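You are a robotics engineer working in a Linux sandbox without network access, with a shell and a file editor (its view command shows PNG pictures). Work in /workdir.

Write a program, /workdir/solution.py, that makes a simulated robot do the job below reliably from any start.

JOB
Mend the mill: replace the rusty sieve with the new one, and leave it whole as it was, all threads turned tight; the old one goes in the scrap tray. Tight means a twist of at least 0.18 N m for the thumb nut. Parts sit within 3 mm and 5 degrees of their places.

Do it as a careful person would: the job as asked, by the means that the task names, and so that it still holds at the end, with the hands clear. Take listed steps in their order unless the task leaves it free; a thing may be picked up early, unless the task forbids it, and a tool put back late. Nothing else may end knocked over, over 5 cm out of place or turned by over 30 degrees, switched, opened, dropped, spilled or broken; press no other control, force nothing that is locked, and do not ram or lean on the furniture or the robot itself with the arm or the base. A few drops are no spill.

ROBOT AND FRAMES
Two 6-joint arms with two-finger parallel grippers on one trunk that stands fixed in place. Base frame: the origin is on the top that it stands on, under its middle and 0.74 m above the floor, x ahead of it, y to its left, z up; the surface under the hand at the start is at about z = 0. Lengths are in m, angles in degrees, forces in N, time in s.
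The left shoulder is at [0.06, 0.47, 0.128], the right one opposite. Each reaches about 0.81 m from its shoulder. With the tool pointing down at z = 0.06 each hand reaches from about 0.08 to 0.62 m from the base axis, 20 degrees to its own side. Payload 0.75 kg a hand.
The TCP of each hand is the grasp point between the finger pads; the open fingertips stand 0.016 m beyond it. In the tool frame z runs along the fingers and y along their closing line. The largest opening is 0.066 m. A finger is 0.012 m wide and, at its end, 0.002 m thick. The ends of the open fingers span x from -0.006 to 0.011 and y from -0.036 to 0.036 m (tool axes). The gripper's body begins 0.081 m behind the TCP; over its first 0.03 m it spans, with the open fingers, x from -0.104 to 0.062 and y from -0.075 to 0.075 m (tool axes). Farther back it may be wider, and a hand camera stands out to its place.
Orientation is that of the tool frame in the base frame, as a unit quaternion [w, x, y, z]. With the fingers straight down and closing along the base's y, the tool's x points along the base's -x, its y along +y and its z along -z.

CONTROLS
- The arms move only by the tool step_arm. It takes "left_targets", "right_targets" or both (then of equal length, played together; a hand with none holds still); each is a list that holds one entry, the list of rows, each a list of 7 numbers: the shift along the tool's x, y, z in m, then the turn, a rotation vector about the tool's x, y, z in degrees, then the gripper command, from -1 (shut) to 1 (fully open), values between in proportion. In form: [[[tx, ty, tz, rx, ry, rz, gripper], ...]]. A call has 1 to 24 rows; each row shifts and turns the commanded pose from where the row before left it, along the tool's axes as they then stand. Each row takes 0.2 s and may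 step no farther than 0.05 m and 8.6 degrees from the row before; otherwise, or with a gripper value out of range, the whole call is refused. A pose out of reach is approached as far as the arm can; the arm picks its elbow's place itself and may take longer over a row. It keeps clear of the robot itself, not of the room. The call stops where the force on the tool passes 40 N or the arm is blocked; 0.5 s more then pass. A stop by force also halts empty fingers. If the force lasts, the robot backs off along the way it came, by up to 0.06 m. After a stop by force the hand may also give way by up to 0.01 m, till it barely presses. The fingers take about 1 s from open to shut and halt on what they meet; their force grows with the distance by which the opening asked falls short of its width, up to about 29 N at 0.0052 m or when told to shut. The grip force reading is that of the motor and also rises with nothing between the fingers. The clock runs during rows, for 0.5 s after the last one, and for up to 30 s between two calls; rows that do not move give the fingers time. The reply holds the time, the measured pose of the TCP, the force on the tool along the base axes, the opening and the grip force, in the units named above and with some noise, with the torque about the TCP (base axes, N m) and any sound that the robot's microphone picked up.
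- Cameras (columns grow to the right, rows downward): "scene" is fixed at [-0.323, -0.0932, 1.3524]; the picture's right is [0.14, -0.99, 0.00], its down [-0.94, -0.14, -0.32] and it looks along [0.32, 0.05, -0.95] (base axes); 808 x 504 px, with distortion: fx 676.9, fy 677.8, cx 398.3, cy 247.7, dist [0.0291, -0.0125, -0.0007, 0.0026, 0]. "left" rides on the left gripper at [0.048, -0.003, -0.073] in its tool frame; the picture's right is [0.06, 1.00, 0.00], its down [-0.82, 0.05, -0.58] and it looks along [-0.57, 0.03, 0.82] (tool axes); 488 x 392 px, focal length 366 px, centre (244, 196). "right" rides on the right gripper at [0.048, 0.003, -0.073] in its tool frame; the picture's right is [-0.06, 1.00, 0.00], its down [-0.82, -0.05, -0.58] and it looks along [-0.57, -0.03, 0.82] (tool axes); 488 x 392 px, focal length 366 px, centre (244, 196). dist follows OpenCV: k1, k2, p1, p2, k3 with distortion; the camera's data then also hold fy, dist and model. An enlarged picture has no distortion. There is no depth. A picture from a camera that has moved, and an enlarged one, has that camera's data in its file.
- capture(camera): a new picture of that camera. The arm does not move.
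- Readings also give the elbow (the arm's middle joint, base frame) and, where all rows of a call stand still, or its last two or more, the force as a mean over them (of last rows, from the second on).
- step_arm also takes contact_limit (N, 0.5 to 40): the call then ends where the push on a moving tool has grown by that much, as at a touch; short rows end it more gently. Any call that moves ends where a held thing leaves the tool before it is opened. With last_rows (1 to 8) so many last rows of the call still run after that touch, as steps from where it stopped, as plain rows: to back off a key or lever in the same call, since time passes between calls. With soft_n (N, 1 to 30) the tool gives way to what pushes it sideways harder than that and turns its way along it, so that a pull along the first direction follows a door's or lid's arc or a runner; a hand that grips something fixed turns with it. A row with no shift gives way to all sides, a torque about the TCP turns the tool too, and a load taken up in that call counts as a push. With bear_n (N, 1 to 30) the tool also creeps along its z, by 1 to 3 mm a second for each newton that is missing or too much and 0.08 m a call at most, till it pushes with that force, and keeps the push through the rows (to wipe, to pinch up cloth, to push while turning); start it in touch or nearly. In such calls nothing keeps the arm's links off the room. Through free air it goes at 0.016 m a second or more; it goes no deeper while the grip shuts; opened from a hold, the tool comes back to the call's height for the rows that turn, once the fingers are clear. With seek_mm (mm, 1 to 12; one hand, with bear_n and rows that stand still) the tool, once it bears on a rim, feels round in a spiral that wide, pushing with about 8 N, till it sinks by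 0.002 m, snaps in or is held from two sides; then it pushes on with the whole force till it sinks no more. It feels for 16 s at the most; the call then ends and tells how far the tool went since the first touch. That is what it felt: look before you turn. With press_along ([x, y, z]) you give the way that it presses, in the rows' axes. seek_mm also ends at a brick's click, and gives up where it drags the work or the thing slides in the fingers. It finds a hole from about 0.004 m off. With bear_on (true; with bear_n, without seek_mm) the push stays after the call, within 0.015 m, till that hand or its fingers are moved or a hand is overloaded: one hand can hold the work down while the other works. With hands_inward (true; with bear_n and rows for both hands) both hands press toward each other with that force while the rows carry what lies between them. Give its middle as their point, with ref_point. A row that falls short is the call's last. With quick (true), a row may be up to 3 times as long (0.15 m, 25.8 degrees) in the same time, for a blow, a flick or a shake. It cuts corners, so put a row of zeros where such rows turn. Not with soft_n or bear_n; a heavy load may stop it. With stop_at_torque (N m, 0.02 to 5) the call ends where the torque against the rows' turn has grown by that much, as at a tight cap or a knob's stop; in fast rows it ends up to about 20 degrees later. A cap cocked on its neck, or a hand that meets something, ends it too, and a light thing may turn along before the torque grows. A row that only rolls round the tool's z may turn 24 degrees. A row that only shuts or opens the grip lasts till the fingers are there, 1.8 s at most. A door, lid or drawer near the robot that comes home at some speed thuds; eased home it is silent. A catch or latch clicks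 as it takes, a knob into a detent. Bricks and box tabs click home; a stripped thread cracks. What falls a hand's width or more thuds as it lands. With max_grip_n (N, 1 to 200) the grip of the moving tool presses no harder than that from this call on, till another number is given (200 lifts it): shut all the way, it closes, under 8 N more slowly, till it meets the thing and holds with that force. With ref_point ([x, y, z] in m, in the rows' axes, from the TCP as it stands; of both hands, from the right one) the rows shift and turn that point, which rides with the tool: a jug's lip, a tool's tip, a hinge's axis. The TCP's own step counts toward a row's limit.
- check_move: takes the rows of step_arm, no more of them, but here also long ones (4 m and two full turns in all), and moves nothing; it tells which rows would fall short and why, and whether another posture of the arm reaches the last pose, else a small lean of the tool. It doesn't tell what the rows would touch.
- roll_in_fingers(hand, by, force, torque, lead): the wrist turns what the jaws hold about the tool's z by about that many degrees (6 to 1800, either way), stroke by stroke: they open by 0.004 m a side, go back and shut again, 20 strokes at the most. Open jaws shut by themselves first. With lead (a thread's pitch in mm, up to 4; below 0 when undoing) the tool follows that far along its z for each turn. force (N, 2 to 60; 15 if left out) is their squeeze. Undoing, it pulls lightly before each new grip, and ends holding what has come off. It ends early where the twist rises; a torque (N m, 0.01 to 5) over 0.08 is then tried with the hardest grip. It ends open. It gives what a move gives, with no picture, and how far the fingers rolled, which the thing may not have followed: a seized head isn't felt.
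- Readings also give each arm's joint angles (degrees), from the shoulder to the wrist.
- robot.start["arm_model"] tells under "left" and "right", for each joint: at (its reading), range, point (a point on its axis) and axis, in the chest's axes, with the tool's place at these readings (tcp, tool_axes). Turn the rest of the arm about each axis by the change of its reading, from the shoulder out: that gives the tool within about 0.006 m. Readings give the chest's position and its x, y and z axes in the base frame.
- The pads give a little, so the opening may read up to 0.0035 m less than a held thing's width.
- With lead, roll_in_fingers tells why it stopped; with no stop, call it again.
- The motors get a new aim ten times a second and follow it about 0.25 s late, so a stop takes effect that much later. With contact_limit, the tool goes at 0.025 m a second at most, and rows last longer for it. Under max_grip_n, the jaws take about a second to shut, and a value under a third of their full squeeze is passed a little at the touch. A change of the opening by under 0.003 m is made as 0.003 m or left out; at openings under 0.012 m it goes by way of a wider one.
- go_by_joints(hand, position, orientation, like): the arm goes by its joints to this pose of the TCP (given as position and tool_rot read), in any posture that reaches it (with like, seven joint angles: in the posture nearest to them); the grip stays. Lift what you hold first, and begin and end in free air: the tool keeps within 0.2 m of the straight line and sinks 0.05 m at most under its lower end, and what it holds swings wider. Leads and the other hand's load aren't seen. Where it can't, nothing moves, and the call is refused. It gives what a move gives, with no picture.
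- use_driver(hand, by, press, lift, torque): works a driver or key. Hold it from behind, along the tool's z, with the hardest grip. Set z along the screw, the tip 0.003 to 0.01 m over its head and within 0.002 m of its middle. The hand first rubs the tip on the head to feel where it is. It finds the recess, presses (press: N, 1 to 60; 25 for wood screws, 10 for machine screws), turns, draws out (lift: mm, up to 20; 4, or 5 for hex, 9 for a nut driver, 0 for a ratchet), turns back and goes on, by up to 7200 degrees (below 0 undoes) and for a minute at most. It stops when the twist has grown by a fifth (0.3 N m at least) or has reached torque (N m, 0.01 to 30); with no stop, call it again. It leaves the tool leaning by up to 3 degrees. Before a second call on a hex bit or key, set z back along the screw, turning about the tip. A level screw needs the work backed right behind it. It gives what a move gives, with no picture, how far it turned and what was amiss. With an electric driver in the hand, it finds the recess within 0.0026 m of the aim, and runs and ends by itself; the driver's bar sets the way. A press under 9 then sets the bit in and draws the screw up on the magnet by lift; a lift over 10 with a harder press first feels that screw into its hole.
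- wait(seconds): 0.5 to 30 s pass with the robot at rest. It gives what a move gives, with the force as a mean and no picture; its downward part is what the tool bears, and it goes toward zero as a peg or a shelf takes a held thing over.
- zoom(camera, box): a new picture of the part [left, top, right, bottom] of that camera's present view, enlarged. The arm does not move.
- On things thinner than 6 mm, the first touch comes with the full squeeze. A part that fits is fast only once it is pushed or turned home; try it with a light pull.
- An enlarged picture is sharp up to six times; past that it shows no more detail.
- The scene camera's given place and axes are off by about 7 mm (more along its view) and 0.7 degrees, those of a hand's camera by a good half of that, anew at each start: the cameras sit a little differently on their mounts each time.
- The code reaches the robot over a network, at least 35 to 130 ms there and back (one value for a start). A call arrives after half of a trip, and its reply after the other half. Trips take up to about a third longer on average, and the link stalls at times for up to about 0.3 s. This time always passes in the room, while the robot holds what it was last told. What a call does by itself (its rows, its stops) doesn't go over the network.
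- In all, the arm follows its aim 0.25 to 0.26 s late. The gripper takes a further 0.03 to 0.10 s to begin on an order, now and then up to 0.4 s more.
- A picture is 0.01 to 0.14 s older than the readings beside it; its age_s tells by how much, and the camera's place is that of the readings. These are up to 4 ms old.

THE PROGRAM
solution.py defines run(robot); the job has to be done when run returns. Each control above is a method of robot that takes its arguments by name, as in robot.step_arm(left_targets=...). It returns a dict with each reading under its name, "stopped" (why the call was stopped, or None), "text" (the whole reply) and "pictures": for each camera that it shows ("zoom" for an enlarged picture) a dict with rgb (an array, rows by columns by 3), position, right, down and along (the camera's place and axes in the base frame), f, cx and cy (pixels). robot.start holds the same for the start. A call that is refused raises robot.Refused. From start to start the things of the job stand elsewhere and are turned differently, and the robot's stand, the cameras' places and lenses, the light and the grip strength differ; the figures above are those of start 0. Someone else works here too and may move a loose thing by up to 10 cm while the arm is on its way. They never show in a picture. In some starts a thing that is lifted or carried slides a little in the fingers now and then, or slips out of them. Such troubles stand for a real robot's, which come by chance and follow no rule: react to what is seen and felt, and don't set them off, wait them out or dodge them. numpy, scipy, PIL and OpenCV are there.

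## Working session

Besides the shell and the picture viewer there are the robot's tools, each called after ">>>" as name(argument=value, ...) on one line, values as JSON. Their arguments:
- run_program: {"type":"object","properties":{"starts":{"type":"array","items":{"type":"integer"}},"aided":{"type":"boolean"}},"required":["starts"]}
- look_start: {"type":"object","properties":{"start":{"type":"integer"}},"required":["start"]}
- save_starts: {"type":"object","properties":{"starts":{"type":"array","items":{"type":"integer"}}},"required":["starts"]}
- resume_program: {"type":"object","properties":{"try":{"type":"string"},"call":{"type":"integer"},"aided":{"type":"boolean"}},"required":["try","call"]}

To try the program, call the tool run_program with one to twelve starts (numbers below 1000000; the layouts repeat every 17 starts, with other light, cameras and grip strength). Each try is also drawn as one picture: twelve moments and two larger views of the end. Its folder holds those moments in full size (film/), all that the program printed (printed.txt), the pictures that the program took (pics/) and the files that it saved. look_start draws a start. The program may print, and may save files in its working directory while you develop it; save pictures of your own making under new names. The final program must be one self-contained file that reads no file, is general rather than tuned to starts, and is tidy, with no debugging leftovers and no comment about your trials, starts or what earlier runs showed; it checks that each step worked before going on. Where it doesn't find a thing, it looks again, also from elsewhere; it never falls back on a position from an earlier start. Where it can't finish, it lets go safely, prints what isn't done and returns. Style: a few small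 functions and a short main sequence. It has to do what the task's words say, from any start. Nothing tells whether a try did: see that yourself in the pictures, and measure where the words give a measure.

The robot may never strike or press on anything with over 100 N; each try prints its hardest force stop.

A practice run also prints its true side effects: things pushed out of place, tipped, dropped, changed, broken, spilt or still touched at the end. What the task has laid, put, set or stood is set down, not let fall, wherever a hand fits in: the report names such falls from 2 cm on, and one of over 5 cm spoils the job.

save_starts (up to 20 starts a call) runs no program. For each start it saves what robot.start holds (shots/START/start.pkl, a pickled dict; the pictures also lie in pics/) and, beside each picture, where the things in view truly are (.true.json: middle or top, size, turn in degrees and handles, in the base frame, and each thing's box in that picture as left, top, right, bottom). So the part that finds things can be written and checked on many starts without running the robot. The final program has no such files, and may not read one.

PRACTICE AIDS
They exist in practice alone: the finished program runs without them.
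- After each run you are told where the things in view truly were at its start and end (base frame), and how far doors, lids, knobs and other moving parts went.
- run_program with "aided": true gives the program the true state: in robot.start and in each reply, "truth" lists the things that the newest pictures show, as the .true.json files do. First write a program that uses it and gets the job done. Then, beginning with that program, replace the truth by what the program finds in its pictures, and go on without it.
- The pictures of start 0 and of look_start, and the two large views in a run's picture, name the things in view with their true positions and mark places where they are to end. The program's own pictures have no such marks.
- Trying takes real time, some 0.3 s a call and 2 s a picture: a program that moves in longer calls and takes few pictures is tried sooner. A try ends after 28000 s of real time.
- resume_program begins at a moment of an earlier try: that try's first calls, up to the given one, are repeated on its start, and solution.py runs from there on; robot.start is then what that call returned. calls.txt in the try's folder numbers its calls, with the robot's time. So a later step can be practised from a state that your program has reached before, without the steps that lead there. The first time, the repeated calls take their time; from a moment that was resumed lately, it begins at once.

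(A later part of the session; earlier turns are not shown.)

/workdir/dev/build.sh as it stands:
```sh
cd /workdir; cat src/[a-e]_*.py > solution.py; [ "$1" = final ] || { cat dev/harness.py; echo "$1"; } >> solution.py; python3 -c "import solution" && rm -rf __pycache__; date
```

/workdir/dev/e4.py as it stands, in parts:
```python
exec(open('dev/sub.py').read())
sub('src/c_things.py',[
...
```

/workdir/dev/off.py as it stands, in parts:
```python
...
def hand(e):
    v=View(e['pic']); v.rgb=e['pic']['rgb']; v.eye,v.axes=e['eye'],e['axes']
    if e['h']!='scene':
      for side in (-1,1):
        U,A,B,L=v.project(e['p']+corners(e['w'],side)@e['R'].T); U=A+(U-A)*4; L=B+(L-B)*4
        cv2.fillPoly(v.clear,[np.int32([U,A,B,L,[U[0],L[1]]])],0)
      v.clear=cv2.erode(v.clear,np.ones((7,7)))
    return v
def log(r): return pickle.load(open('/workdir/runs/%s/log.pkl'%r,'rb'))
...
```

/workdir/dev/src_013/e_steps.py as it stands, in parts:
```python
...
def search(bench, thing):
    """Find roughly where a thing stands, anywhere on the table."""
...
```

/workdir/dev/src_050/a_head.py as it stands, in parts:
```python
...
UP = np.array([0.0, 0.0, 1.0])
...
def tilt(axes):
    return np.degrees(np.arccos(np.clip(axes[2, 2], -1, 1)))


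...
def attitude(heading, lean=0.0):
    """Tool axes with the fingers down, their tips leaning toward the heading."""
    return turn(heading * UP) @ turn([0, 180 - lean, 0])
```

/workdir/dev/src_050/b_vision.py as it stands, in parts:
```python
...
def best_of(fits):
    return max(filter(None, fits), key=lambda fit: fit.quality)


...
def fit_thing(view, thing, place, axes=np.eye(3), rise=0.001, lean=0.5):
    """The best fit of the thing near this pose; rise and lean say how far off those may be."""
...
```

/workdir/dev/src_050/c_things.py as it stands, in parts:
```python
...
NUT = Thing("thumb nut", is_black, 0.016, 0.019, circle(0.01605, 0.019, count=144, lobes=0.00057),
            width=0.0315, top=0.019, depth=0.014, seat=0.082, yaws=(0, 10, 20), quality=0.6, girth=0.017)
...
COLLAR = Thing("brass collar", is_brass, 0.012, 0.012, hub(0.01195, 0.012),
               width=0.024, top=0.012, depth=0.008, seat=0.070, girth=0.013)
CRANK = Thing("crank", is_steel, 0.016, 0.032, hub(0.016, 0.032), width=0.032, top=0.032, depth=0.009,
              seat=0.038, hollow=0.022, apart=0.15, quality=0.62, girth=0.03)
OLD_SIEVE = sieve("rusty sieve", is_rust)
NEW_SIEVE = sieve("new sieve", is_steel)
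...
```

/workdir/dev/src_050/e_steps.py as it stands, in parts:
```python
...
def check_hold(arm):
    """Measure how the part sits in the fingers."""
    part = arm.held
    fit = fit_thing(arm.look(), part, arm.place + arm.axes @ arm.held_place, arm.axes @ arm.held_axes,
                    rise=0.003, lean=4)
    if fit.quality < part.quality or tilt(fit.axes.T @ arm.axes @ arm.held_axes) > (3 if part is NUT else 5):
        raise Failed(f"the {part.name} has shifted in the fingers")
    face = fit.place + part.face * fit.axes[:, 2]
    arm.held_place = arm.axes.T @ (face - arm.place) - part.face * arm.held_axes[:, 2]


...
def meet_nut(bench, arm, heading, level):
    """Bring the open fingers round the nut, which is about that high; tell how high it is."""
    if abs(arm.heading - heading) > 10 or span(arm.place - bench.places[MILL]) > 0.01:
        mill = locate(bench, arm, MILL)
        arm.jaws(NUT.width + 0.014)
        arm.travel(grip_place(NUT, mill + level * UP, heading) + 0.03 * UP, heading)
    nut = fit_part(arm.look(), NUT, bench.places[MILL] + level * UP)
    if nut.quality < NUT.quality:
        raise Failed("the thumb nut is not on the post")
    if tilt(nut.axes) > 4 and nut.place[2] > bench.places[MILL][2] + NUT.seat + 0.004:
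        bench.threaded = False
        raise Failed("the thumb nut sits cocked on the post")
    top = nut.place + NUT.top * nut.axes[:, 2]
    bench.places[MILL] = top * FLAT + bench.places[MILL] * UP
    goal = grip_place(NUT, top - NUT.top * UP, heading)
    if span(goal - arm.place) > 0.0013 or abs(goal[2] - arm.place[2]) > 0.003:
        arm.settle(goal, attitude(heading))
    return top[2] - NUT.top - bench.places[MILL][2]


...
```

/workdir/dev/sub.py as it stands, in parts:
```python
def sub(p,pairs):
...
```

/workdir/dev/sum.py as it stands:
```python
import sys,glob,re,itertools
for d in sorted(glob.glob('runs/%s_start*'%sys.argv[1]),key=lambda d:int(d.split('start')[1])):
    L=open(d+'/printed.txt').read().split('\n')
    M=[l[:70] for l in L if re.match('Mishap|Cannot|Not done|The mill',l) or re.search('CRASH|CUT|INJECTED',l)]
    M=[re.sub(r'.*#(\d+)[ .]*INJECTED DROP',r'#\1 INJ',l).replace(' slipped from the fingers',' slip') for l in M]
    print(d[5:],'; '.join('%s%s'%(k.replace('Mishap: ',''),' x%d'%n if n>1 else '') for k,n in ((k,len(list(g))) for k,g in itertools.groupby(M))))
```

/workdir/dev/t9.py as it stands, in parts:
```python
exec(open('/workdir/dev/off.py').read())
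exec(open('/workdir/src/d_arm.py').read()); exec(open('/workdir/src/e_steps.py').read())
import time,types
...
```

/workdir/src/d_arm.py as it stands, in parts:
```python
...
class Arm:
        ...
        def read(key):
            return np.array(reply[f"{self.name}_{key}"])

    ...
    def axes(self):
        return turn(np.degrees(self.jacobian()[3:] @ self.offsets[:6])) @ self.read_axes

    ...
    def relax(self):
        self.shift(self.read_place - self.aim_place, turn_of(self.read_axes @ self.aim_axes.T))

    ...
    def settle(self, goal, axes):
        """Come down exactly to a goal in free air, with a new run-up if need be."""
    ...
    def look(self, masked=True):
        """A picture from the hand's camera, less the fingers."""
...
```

View /workdir/dev/m.png

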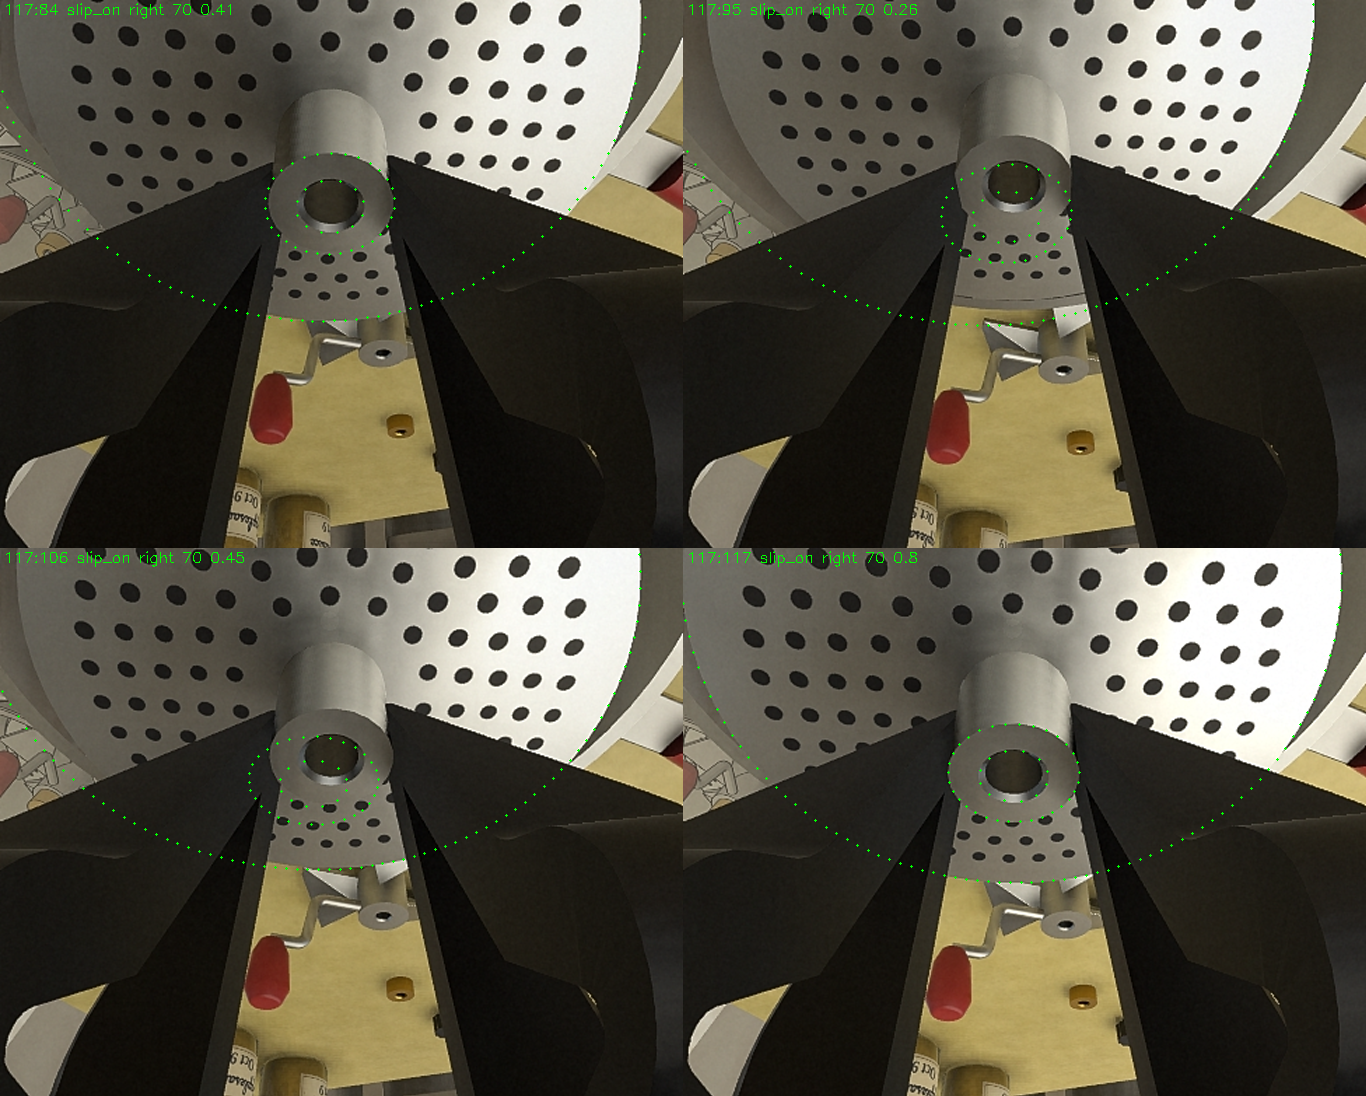

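```bash
cd /workdir && cat dev/holds.py; cat > dev/t12.py <<'E'
exec(open('/workdir/dev/off.py').read())
import re,sys
TH={t.name:t for t in (NUT,COLLAR,CRANK,OLD_SIEVE,NEW_SIEVE)}
n=0
for f in sorted(f for k in sys.argv[1:] for f in glob.glob('/workdir/runs/%s_start*/printed.txt'%k)):
    T=open(f).read().split('\n'); L=None
    for i,l in enumerate(T[:-1]):
        if 'fit_thing' in l and (' hold [' in T[i+1] or 'shifted in the' in T[i+1]):
            m=re.search(r'fit_thing ([a-z ]+) \[(.*?)\].* q (\S+) .* pic (\d+)(.*)',l); part=TH[m.group(1)]; foot=np.array(m.group(2).split(),float)/1e3
            L=L or log(f.split('/')[-2]); e=L[int(m.group(4))]; v=hand(e)
            F=[fit_thing(v,part,foot-d*UP,np.eye(3),rise=0.003,lean=4) for d in (0,0.005,0.01)]
            b=best_of(F); n+=1
            face=lambda x:x.place+part.face*x.axes[:,2]
            if 'shifted' in T[i+1] or np.linalg.norm(face(b)-face(F[0]))>0.0005:
                print(f.split('/')[-2],part.name,'REJ' if 'shifted' in T[i+1] else 'ok ','q',np.array([x.quality for x in F]),'best',(face(b)-part.face*UP-foot)*1e3,'vs first',(face(b)-face(F[0]))*1e3,'tilt %.1f'%tilt(b.axes),m.group(5)[-8:])
print(n)
E
python3 dev/t12.py 041 042 044 046 047 049 050
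```

```text
import re,glob,sys,numpy as np,collections
np.set_printoptions(precision=1,suppress=True,linewidth=200)
R=collections.defaultdict(list)
for run in sys.argv[1:]:
  for f in sorted(glob.glob('runs/%s_*/printed.txt'%run)):
    L=open(f).read().split('\n')
    for i,l in enumerate(L):
        if '> slip_on' in l:
            j=i+1
            while j<len(L) and re.search(r'#\d+ \. \. ',L[j]): j+=1
            B=L[i+1:j]; m=re.search(r'fit_thing (.*?) \[.*tilt (\S+) q (\S+) .*pic (\d+)(?:.*tilt (\d+))?',B[0])
            if not m: continue
            h=[b for b in B if ' hold [' in b]
            d=h and np.diff([np.array(x.split(),float) for x in re.findall(r'\[(.*?)\]',h[0])[:2]],axis=0)[0]
            R[m[1]].append((f[5:-12].replace('start',''),m[4],float(m[2]),m[5],float(m[3]),d,len(h),[b.split('FAILED')[1][-22:] for b in B if 'FAILED' in b]))
for k,v in R.items():
    D=np.array([x[5] for x in v if len(x[5])]); print(k,len(v),'shift med',np.median(D,0),'90%',np.percentile(abs(D-np.median(D,0)),90,axis=0),'tilt med/90',np.percentile([x[2] for x in v],[50,90]),'q',np.percentile([x[4] for x in v],[5,50])*100)
    for x in v:
        if x[6]!=1 or x[7] or x[2]>2.6 or int(x[3] or 0)>2 or abs(x[5]-np.median(D,0)).max()>1.6: print('   ',*x)
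041_start48 new sieve REJ q [0.47 0.86 0.86] best [-0.33 -0.74 -9.13] vs first [ 3.69 -0.58 -4.56] tilt 1.2 0 tilt 1
041_start57 crank ok  q [0.88 0.89 0.41] best [ 0.05  0.16 -1.25] vs first [-0.01 -0.36 -0.66] tilt 2.1 0 tilt 2
042_start47 crank REJ q [0.41 0.36 0.22] best [-0.03  2.4  -0.27] vs first [0. 0. 0.] tilt 1.2  tilt 15
042_start47 crank REJ q [0.42 0.42 0.3 ] best [-0.35  1.84 -0.85] vs first [0. 0. 0.] tilt 1.9  tilt 16
044_start66 new sieve REJ q [0.45 0.85 0.85] best [ 0.05 -0.1  -6.74] vs first [-0.56  3.15 -5.93] tilt 0.3 0 tilt 0
044_start73 crank REJ q [0.83 0.57 0.3 ] best [-0.06 -1.39 -0.21] vs first [0. 0. 0.] tilt 5.9 0 tilt 7
044_start75 crank ok  q [0.84 0.89 0.27] best [-0.09  0.54  0.08] vs first [ 0.02 -0.28 -0.5 ] tilt 4.6 0 tilt 6
044_start75 crank ok  q [0.84 0.85 0.23] best [-0.6   0.32 -0.42] vs first [ 0.01 -0.51 -0.84] tilt 4.7 0 tilt 7
044_start75 crank ok  q [0.89 0.89 0.27] best [-0.33  0.08 -0.59] vs first [-0.03 -0.41 -0.69] tilt 5.4 0 tilt 7
044_start75 crank ok  q [0.76 0.77 0.24] best [-0.27 -0.28 -0.22] vs first [-0.02 -0.52 -0.9 ] tilt 4.2 0 tilt 6
044_start75 crank ok  q [0.87 0.89 0.25] best [-0.49 -0.4  -0.66] vs first [-0.01 -0.33 -0.51] tilt 4.9 0 tilt 7
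044_start75 crank ok  q [0.89 0.92 0.35] best [ 0.08 -0.18 -0.4 ] vs first [ 0.01 -0.35 -0.62] tilt 0.7 0 tilt 1
044_start75 crank ok  q [0.84 0.84 0.34] best [-0.42 -1.48 -0.85] vs first [-0.   -0.68 -1.13] tilt 1.3 0 tilt 1
044_start75 crank ok  q [0.81 0.84 0.27] best [-0.4  -0.07 -0.46] vs first [-0.03 -0.61 -0.87] tilt 4.9 0 tilt 7
044_start75 crank ok  q [0.84 0.87 0.31] best [-0.2  -0.27 -0.62] vs first [ 0.02 -0.53 -0.9 ] tilt 4.6 0 tilt 7
044_start75 crank ok  q [0.87 0.89 0.26] best [-0.22 -0.57 -0.38] vs first [ 0.02 -0.37 -0.63] tilt 3.4 0 tilt 5
044_start75 crank ok  q [0.71 0.73 0.25] best [-0.54 -0.43 -0.78] vs first [-0.01 -0.41 -0.7 ] tilt 4.6 0 tilt 6
044_start75 crank ok  q [0.81 0.81 0.34] best [-0.35 -0.57 -1.  ] vs first [ 0.03 -0.39 -0.66] tilt 3.5 0 tilt 5
044_start75 crank ok  q [0.77 0.81 0.35] best [-0.45 -0.83 -0.98] vs first [ 0.01 -0.44 -0.82] tilt 2.3 0 tilt 3
044_start75 crank ok  q [0.82 0.84 0.34] best [-0.3  -0.45 -0.75] vs first [ 0.02 -0.4  -0.69] tilt 2.4 0 tilt 3
044_start75 crank ok  q [0.77 0.78 0.31] best [-0.17 -0.41 -0.51] vs first [ 0.01 -0.4  -0.72] tilt 4.5 0 tilt 6
044_start75 crank ok  q [0.78 0.81 0.38] best [-0.16 -0.39 -0.36] vs first [ 0.05 -0.32 -0.63] tilt 3.6 0 tilt 6
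044_start75 crank ok  q [0.75 0.76 0.31] best [-0.07 -0.62 -0.76] vs first [-0.02 -0.29 -0.46] tilt 3.7 0 tilt 6
044_start76 thumb nut REJ q [0.96 0.97 0.53] best [-0.13  1.01  0.62] vs first [-0.    0.28 -0.41] tilt 3.3 0 tilt 4
046_start83 thumb nut REJ q [0.88 0.88 0.53] best [-0.28  1.84 -1.21] vs first [0. 0. 0.] tilt 4.3 0 tilt 5
046_start86 crank ok  q [0.96 0.97 0.96] best [-0.26  0.46 -1.67] vs first [ 0.04  0.25 -0.43] tilt 1.8 0 tilt 2
047_start89 brass collar ok  q [0.82 0.84 0.53] best [0.04 0.23 0.07] vs first [ 0.24 -0.66 -1.3 ] tilt 1.6 0 tilt 1
049_start110 new sieve ok  q [0.47 0.81 0.83] best [ 0.3   0.82 -5.41] vs first [ 4.4   0.71 -3.76] tilt 1.5 0 tilt 2
050_start114 crank ok  q [0.79 0.79 0.31] best [-0.19 -0.4  -0.37] vs first [-0.01 -0.51 -1.05] tilt 1.7 0 tilt 1
050_start117 new sieve REJ q [0.37 0.71 0.71] best [ 0.06 -0.4  -5.18] vs first [ 0.15  2.68 -3.2 ] tilt 1.0 0 tilt 1
050_start117 new sieve REJ q [0.22 0.45 0.8 ] best [-0.11 -0.71 -9.8 ] vs first [ 3.24 -1.01 -8.61] tilt 1.7 0 tilt 1
050_start117 new sieve REJ q [0.45 0.8  0.82] best [-0.04 -0.2  -6.09] vs first [-2.85  4.34 -5.11] tilt 0.8 0 tilt 1
050_start123 new sieve REJ q [0.16 0.25 0.87] best [ -0.18  -0.55 -13.88] vs first [  0.69  -4.32 -13.69] tilt 1.9 0 tilt 2
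050_start123 new sieve ok  q [0.67 0.85 0.85] best [-0.01 -0.13 -5.55] vs first [ 0.19  0.24 -0.4 ] tilt 0.3 0 tilt 0
050_start123 thumb nut REJ q [0.84 0.84 0.61] best [ 0.15  3.34 -0.56] vs first [ 0.14  0.15 -0.31] tilt 4.1 0 tilt 5
442
```

```bash
cd /workdir && cat > /tmp/e.py <<'E'
exec(open('dev/sub.py').read())
sub('src/e_steps.py',[('''    """Measure how the part sits in the fingers."""
    part = arm.held
    fit = fit_thing(arm.look(), part, arm.place + arm.axes @ arm.held_place, arm.axes @ arm.held_axes,
                    rise=0.003, lean=4)
    if fit.quality < part.quality or tilt(fit.axes.T @ arm.axes @ arm.held_axes) > (3 if part is NUT else 5):
''','''    """Measure how the part sits in the fingers; it may have slid down in them."""
    part, view = arm.held, arm.look()
    foot, axes = arm.place + arm.axes @ arm.held_place, arm.axes @ arm.held_axes
    fits = [fit_thing(view, part, foot - slide * UP, axes, rise=0.003, lean=4) for slide in (0, 0.005, 0.01)]
    fit = fits[0] if fits[0].quality > 0.7 else best_of(fits)
    if fit.quality < part.quality or tilt(fit.axes.T @ axes) > (3 if part is NUT else 5):
'''),
('''        arm.settle(goal, attitude(heading))
''','''        arm.settle(goal, attitude(heading))
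        arm.relax()
''')])
E
python3 /tmp/e.py; awk 'length>110{print FILENAME":"FNR": "$0}' src/*.py; sh dev/build.sh "MAXPICS=300"; rm -rf dev/src_051; cp -r src dev/src_051
```

```text
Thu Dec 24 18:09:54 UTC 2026
```

>>> run_program(starts=[117,118,125,126,127,128,129,130,131,132,133,134], aided=true)

```text
start 117: the program ran to its end; ended at 971 s after 871 calls; force stops 0; side effects: none; picture: runs/051_start117/film.png
truly, at the start (base frame, m): food mill bowl middle [0.214, 0.11, 0.046], turned -71.0 degrees; new sieve middle [0.027, -0.187, 0.012], turned -108.0 degrees; paddle crank middle [0.229, 0.05, 0.088], turned -91.0 degrees; thumb nut middle [0.231, 0.064, 0.091], turned -71.0 degrees; rusty sieve middle [0.231, 0.064, 0.048], turned -71.0 degrees; scrap top [0.237, -0.225, 0.004], turned -97.0 degrees; food mill leaflet middle [0.49, -0.03, 0.133], turned -87.0 degrees; scrap tray middle [0.237, -0.225, 0.011], turned -97.0 degrees; canning jar middle [0.54, 0.47, 0.059], turned -76.0 degrees
truly, at the end (base frame, m): food mill bowl middle [0.219, 0.105, 0.046], turned -68.0 degrees; new sieve middle [0.239, 0.059, 0.048], turned -87.0 degrees; paddle crank middle [0.238, 0.045, 0.088], turned -88.0 degrees; brass collar middle [0.239, 0.059, 0.076], turned -86.0 degrees; thumb nut middle [0.238, 0.059, 0.091], turned 52.0 degrees; rusty sieve middle [0.236, -0.224, 0.016], turned -84.0 degrees; scrap top [0.237, -0.225, 0.004], turned -97.0 degrees; canning jar middle [0.51, 0.58, 0.059], turned -101.0 degrees; canning jar middle [0.54, 0.47, 0.059], turned -76.0 degrees; scrap tray middle [0.237, -0.225, 0.011], turned -97.0 degrees

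start 118: the program ran to its end; ended at 975 s after 898 calls; force stops 0; side effects: none; picture: runs/051_start118/film.png
truly, at the start (base frame, m): food mill bowl middle [0.21, 0.06, 0.046], turned -77.0 degrees; new sieve middle [0.072, -0.261, 0.012], turned -103.0 degrees; paddle crank middle [0.219, -0.002, 0.088], turned -97.0 degrees; thumb nut middle [0.222, 0.012, 0.091], turned -77.0 degrees; rusty sieve middle [0.222, 0.012, 0.048], turned -77.0 degrees; scrap top [0.283, -0.248, 0.004], turned -77.0 degrees; food mill leaflet middle [0.49, 0.147, 0.133], turned -93.0 degrees; scrap tray middle [0.283, -0.248, 0.011], turned -77.0 degrees
truly, at the end (base frame, m): food mill bowl middle [0.21, 0.071, 0.046], turned -64.0 degrees; new sieve middle [0.233, 0.028, 0.048], turned -119.0 degrees; paddle crank middle [0.233, 0.013, 0.088], turned -83.0 degrees; brass collar middle [0.233, 0.027, 0.076], turned -65.0 degrees; thumb nut middle [0.232, 0.027, 0.091], turned 63.0 degrees; rusty sieve middle [0.284, -0.245, 0.016], turned -111.0 degrees; scrap top [0.283, -0.248, 0.004], turned -77.0 degrees; canning jar middle [0.51, 0.58, 0.059], turned -101.0 degrees; scrap tray middle [0.283, -0.248, 0.011], turned -77.0 degrees; canning jar middle [0.54, 0.47, 0.059], turned -76.0 degrees; food mill leaflet middle [0.49, 0.147, 0.133], turned -93.0 degrees

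start 125: the program ran to its end; ended at 1005 s after 900 calls; force stops 0; side effects: none; picture: runs/051_start125/film.png
truly, at the start (base frame, m): food mill bowl middle [0.201, 0.096, 0.046], turned -111.0 degrees; new sieve middle [0.026, -0.171, 0.012], turned -88.0 degrees; paddle crank middle [0.174, 0.04, 0.088], turned -131.0 degrees; thumb nut middle [0.185, 0.049, 0.091], turned -111.0 degrees; rusty sieve middle [0.185, 0.049, 0.048], turned -111.0 degrees; scrap top [0.213, -0.194, 0.004], turned -97.0 degrees; food mill leaflet middle [0.478, 0.065, 0.133], turned -85.0 degrees; scrap tray middle [0.213, -0.194, 0.011], turned -97.0 degrees; canning jar middle [0.54, 0.47, 0.059], turned -76.0 degrees
truly, at the end (base frame, m): food mill bowl middle [0.201, 0.093, 0.046], turned -112.0 degrees; new sieve middle [0.183, 0.046, 0.048], turned -57.0 degrees; paddle crank middle [0.172, 0.037, 0.088], turned -131.0 degrees; brass collar middle [0.183, 0.046, 0.076], turned -88.0 degrees; thumb nut middle [0.183, 0.047, 0.091], turned 79.0 degrees; rusty sieve middle [0.212, -0.192, 0.016], turned -129.0 degrees; scrap top [0.213, -0.194, 0.004], turned -97.0 degrees; canning jar middle [0.54, 0.47, 0.059], turned -76.0 degrees; scrap tray middle [0.213, -0.194, 0.011], turned -97.0 degrees

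start 126: the program ran to its end; ended at 938 s after 846 calls; force stops 0; side effects: none; picture: runs/051_start126/film.png
truly, at the start (base frame, m): food mill bowl middle [0.19, 0.076, 0.046], turned -101.0 degrees; new sieve middle [0.02, -0.232, 0.012], turned -75.0 degrees; paddle crank middle [0.174, 0.016, 0.088], turned -121.0 degrees; thumb nut middle [0.182, 0.027, 0.091], turned -101.0 degrees; rusty sieve middle [0.182, 0.027, 0.048], turned -101.0 degrees; scrap top [0.207, -0.268, 0.004], turned -94.0 degrees; food mill leaflet middle [0.471, 0.029, 0.133], turned -83.0 degrees; scrap tray middle [0.207, -0.268, 0.011], turned -94.0 degrees
truly, at the end (base frame, m): food mill bowl middle [0.198, 0.065, 0.046], turned -101.0 degrees; new sieve middle [0.189, 0.017, 0.048], turned -82.0 degrees; paddle crank middle [0.18, 0.006, 0.088], turned -122.0 degrees; brass collar middle [0.189, 0.016, 0.076], turned -99.0 degrees; thumb nut middle [0.189, 0.017, 0.091], turned -48.0 degrees; rusty sieve middle [0.207, -0.265, 0.016], turned -118.0 degrees; scrap top [0.207, -0.268, 0.004], turned -94.0 degrees; scrap tray middle [0.207, -0.268, 0.011], turned -94.0 degrees; canning jar middle [0.51, 0.58, 0.059], turned -101.0 degrees; canning jar middle [0.54, 0.47, 0.059], turned -76.0 degrees

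start 127: the program ran to its end; ended at 933 s after 797 calls; force stops 0; side effects: none; picture: runs/051_start127/film.png
truly, at the start (base frame, m): food mill bowl middle [0.189, 0.027, 0.046], turned -94.0 degrees; new sieve middle [0.028, -0.201, 0.012], turned -95.0 degrees; paddle crank middle [0.179, -0.034, 0.088], turned -114.0 degrees; thumb nut middle [0.186, -0.022, 0.091], turned -94.0 degrees; rusty sieve middle [0.186, -0.022, 0.048], turned -94.0 degrees; scrap top [0.217, -0.237, 0.004], turned -81.0 degrees; canning jar middle [0.51, 0.58, 0.059], turned -101.0 degrees; canning jar middle [0.54, 0.47, 0.059], turned -76.0 degrees; scrap tray middle [0.217, -0.237, 0.011], turned -81.0 degrees; food mill leaflet middle [0.494, -0.067, 0.133], turned -95.0 degrees
truly, at the end (base frame, m): food mill bowl middle [0.193, 0.028, 0.046], turned -90.0 degrees; new sieve middle [0.194, -0.021, 0.048], turned -83.0 degrees; paddle crank middle [0.187, -0.034, 0.088], turned -110.0 degrees; thumb nut middle [0.194, -0.021, 0.091], turned -7.0 degrees; rusty sieve middle [0.214, -0.236, 0.016], turned -104.0 degrees; scrap top [0.217, -0.237, 0.004], turned -81.0 degrees; canning jar middle [0.51, 0.58, 0.059], turned -101.0 degrees; canning jar middle [0.54, 0.47, 0.059], turned -76.0 degrees; scrap tray middle [0.217, -0.237, 0.011], turned -81.0 degrees

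start 128: the program ran to its end; ended at 912 s after 797 calls; force stops 0; side effects: none; picture: runs/051_start128/film.png
truly, at the start (base frame, m): food mill bowl middle [0.18, 0.14, 0.046], turned -83.0 degrees; new sieve middle [0.011, -0.18, 0.012], turned -96.0 degrees; paddle crank middle [0.183, 0.078, 0.088], turned -103.0 degrees; thumb nut middle [0.187, 0.091, 0.091], turned -83.0 degrees; rusty sieve middle [0.187, 0.091, 0.048], turned -83.0 degrees; scrap top [0.219, -0.243, 0.004], turned -113.0 degrees; food mill leaflet middle [0.468, 0.115, 0.133], turned -93.0 degrees; scrap tray middle [0.219, -0.243, 0.011], turned -113.0 degrees; canning jar middle [0.54, 0.47, 0.059], turned -76.0 degrees; canning jar middle [0.51, 0.58, 0.059], turned -101.0 degrees
truly, at the end (base frame, m): food mill bowl middle [0.181, 0.137, 0.046], turned -83.0 degrees; new sieve middle [0.189, 0.089, 0.048], turned -60.0 degrees; paddle crank middle [0.184, 0.076, 0.088], turned -103.0 degrees; brass collar middle [0.188, 0.089, 0.076], turned -92.0 degrees; thumb nut middle [0.188, 0.089, 0.091], turned -3.0 degrees; rusty sieve middle [0.22, -0.241, 0.016], turned -103.0 degrees; scrap top [0.219, -0.243, 0.004], turned -113.0 degrees; canning jar middle [0.51, 0.58, 0.059], turned -101.0 degrees; canning jar middle [0.54, 0.47, 0.059], turned -76.0 degrees; scrap tray middle [0.219, -0.243, 0.011], turned -113.0 degrees; food mill leaflet middle [0.468, 0.115, 0.133], turned -93.0 degrees

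start 129: the program ran to its end; ended at 940 s after 877 calls; force stops 0; side effects: none; picture: runs/051_start129/film.png
truly, at the start (base frame, m): food mill bowl middle [0.163, 0.092, 0.046], turned -92.0 degrees; new sieve middle [0.005, -0.152, 0.012], turned -91.0 degrees; paddle crank middle [0.156, 0.03, 0.088], turned -112.0 degrees; thumb nut middle [0.163, 0.042, 0.091], turned -92.0 degrees; rusty sieve middle [0.163, 0.042, 0.048], turned -92.0 degrees; scrap top [0.21, -0.209, 0.004], turned -83.0 degrees; food mill leaflet middle [0.448, -0.066, 0.133], turned -97.0 degrees; scrap tray middle [0.21, -0.209, 0.011], turned -83.0 degrees; canning jar middle [0.54, 0.47, 0.059], turned -76.0 degrees
truly, at the end (base frame, m): food mill bowl middle [0.174, 0.073, 0.046], turned -95.0 degrees; new sieve middle [0.17, 0.025, 0.048], turned -37.0 degrees; paddle crank middle [0.162, 0.013, 0.088], turned -117.0 degrees; brass collar middle [0.17, 0.024, 0.076], turned -105.0 degrees; thumb nut middle [0.17, 0.024, 0.091], turned 36.0 degrees; rusty sieve middle [0.211, -0.208, 0.016], turned -111.0 degrees; scrap top [0.21, -0.209, 0.004], turned -83.0 degrees; canning jar middle [0.51, 0.58, 0.059], turned -101.0 degrees; canning jar middle [0.54, 0.47, 0.059], turned -76.0 degrees; scrap tray middle [0.21, -0.209, 0.011], turned -83.0 degrees

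start 130: the program ran to its end; ended at 918 s after 838 calls; force stops 0; side effects: none; picture: runs/051_start130/film.png
truly, at the start (base frame, m): food mill bowl middle [0.17, 0.072, 0.046], turned -91.0 degrees; new sieve middle [0.073, -0.208, 0.012], turned -76.0 degrees; paddle crank middle [0.164, 0.01, 0.088], turned -111.0 degrees; thumb nut middle [0.171, 0.022, 0.091], turned -91.0 degrees; rusty sieve middle [0.171, 0.022, 0.048], turned -91.0 degrees; scrap top [0.241, -0.253, 0.004], turned -87.0 degrees; food mill leaflet middle [0.454, 0.032, 0.133], turned -85.0 degrees; scrap tray middle [0.241, -0.253, 0.011], turned -87.0 degrees
truly, at the end (base frame, m): food mill bowl middle [0.175, 0.065, 0.046], turned -91.0 degrees; new sieve middle [0.175, 0.016, 0.048], turned -84.0 degrees; paddle crank middle [0.169, 0.004, 0.088], turned -112.0 degrees; brass collar middle [0.175, 0.016, 0.076], turned -100.0 degrees; thumb nut middle [0.175, 0.016, 0.091], turned -136.0 degrees; rusty sieve middle [0.239, -0.251, 0.016], turned -109.0 degrees; scrap top [0.241, -0.253, 0.004], turned -87.0 degrees; scrap tray middle [0.241, -0.253, 0.011], turned -87.0 degrees; canning jar middle [0.54, 0.47, 0.059], turned -76.0 degrees

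start 131: the program ran to its end; ended at 927 s after 846 calls; force stops 0; side effects: none; picture: runs/051_start131/film.png
truly, at the start (base frame, m): food mill bowl middle [0.159, 0.111, 0.046], turned -90.0 degrees; new sieve middle [0.116, -0.245, 0.012], turned -119.0 degrees; paddle crank middle [0.153, 0.049, 0.088], turned -110.0 degrees; thumb nut middle [0.16, 0.062, 0.091], turned -90.0 degrees; rusty sieve middle [0.16, 0.062, 0.048], turned -90.0 degrees; scrap top [0.326, -0.193, 0.004], turned -96.0 degrees; scrap tray middle [0.326, -0.193, 0.011], turned -96.0 degrees; food mill leaflet middle [0.453, 0.179, 0.133], turned -87.0 degrees
truly, at the end (base frame, m): food mill bowl middle [0.162, 0.105, 0.046], turned -91.0 degrees; new sieve middle [0.162, 0.057, 0.048], turned -123.0 degrees; paddle crank middle [0.155, 0.044, 0.088], turned -114.0 degrees; brass collar middle [0.162, 0.056, 0.076], turned -99.0 degrees; thumb nut middle [0.162, 0.056, 0.091], turned -178.0 degrees; rusty sieve middle [0.327, -0.192, 0.016], turned -122.0 degrees; scrap top [0.326, -0.193, 0.004], turned -96.0 degrees; canning jar middle [0.54, 0.47, 0.059], turned -76.0 degrees; scrap tray middle [0.326, -0.193, 0.011], turned -96.0 degrees; food mill leaflet middle [0.453, 0.179, 0.133], turned -87.0 degrees

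start 132: the program ran to its end; ended at 918 s after 817 calls; force stops 0; side effects: none; picture: runs/051_start132/film.png
truly, at the start (base frame, m): food mill bowl middle [0.216, 0.112, 0.046], turned -80.0 degrees; new sieve middle [0.044, -0.167, 0.012], turned -105.0 degrees; paddle crank middle [0.222, 0.05, 0.088], turned -100.0 degrees; thumb nut middle [0.226, 0.063, 0.091], turned -80.0 degrees; rusty sieve middle [0.226, 0.063, 0.048], turned -80.0 degrees; scrap top [0.227, -0.261, 0.004], turned -92.0 degrees; scrap tray middle [0.227, -0.261, 0.011], turned -92.0 degrees; food mill leaflet middle [0.486, 0.159, 0.133], turned -92.0 degrees
truly, at the end (base frame, m): food mill bowl middle [0.223, 0.107, 0.046], turned -80.0 degrees; new sieve middle [0.233, 0.059, 0.048], turned -88.0 degrees; paddle crank middle [0.228, 0.045, 0.088], turned -102.0 degrees; brass collar middle [0.233, 0.059, 0.076], turned -89.0 degrees; thumb nut middle [0.232, 0.059, 0.091], turned 36.0 degrees; rusty sieve middle [0.229, -0.26, 0.016], turned -107.0 degrees; scrap top [0.227, -0.261, 0.004], turned -92.0 degrees; canning jar middle [0.51, 0.58, 0.059], turned -101.0 degrees; scrap tray middle [0.227, -0.261, 0.011], turned -92.0 degrees; canning jar middle [0.54, 0.47, 0.059], turned -76.0 degrees; food mill leaflet middle [0.486, 0.159, 0.133], turned -92.0 degrees

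start 133: the program ran to its end; ended at 811 s after 734 calls; force stops 0; side effects: none; picture: runs/051_start133/film.png
truly, at the start (base frame, m): food mill bowl middle [0.201, -0.067, 0.046], turned -99.0 degrees; new sieve middle [-0.006, -0.271, 0.012], turned -88.0 degrees; paddle crank middle [0.187, -0.127, 0.088], turned -119.0 degrees; thumb nut middle [0.195, -0.116, 0.091], turned -99.0 degrees; rusty sieve middle [0.195, -0.116, 0.048], turned -99.0 degrees; scrap top [0.225, -0.345, 0.004], turned -70.0 degrees; scrap tray middle [0.225, -0.345, 0.011], turned -70.0 degrees; canning jar middle [0.51, 0.48, 0.059], turned -101.0 degrees; canning jar middle [0.54, 0.37, 0.059], turned -76.0 degrees
truly, at the end (base frame, m): food mill bowl middle [0.203, -0.065, 0.046], turned -97.0 degrees; new sieve middle [0.198, -0.114, 0.048], turned -108.0 degrees; paddle crank middle [0.19, -0.125, 0.088], turned -119.0 degrees; brass collar middle [0.198, -0.114, 0.076], turned -90.0 degrees; thumb nut middle [0.198, -0.114, 0.091], turned -139.0 degrees; rusty sieve middle [0.223, -0.344, 0.016], turned -126.0 degrees; scrap top [0.225, -0.345, 0.004], turned -70.0 degrees; scrap tray middle [0.225, -0.345, 0.011], turned -70.0 degrees; canning jar middle [0.51, 0.48, 0.059], turned -101.0 degrees; canning jar middle [0.54, 0.37, 0.059], turned -76.0 degrees

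start 134: the program ran to its end; ended at 920 s after 874 calls; force stops 0; side effects: none; picture: runs/051_start134/film.png
truly, at the start (base frame, m): food mill bowl middle [0.214, 0.11, 0.046], turned -71.0 degrees; new sieve middle [0.027, -0.187, 0.012], turned -108.0 degrees; paddle crank middle [0.229, 0.05, 0.088], turned -91.0 degrees; thumb nut middle [0.231, 0.064, 0.091], turned -71.0 degrees; rusty sieve middle [0.231, 0.064, 0.048], turned -71.0 degrees; scrap top [0.237, -0.225, 0.004], turned -97.0 degrees; food mill leaflet middle [0.49, -0.03, 0.133], turned -87.0 degrees; scrap tray middle [0.237, -0.225, 0.011], turned -97.0 degrees; canning jar middle [0.54, 0.47, 0.059], turned -76.0 degrees
truly, at the end (base frame, m): food mill bowl middle [0.214, 0.113, 0.046], turned -66.0 degrees; new sieve middle [0.235, 0.069, 0.048], turned -85.0 degrees; paddle crank middle [0.234, 0.054, 0.088], turned -88.0 degrees; brass collar middle [0.235, 0.068, 0.076], turned -68.0 degrees; thumb nut middle [0.235, 0.068, 0.091], turned 35.0 degrees; rusty sieve middle [0.238, -0.226, 0.016], turned -86.0 degrees; scrap top [0.237, -0.225, 0.004], turned -97.0 degrees; canning jar middle [0.51, 0.58, 0.059], turned -101.0 degrees; canning jar middle [0.54, 0.47, 0.059], turned -76.0 degrees; scrap tray middle [0.237, -0.225, 0.011], turned -97.0 degrees
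```

```bash
cd /workdir && python3 dev/sum.py 051 | cut -c1-200; sh dev/build.sh "MAXPICS=330; SEED=5; RANGE=(0.05,0.36); CHANCE={(n,m):p for n,p in (('thumb nut',0.3),('brass collar',0.3),('crank',0.2),('rusty sieve',0.2),('new sieve',0.2)) for m in (True,False)}"
```

```text
051_start117 The mill is mended.
051_start118 The mill is mended.
051_start125 the crank has shifted in the fingers.; the brass collar slip.; The mill is mended.
051_start126 The mill is mended.
051_start127 The mill is mended.
051_start128 The mill is mended.
051_start129 The mill is mended.
051_start130 The mill is mended.
051_start131 The mill is mended.
051_start132 The mill is mended.
051_start133 The mill is mended.
051_start134 The mill is mended.
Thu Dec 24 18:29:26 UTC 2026
```

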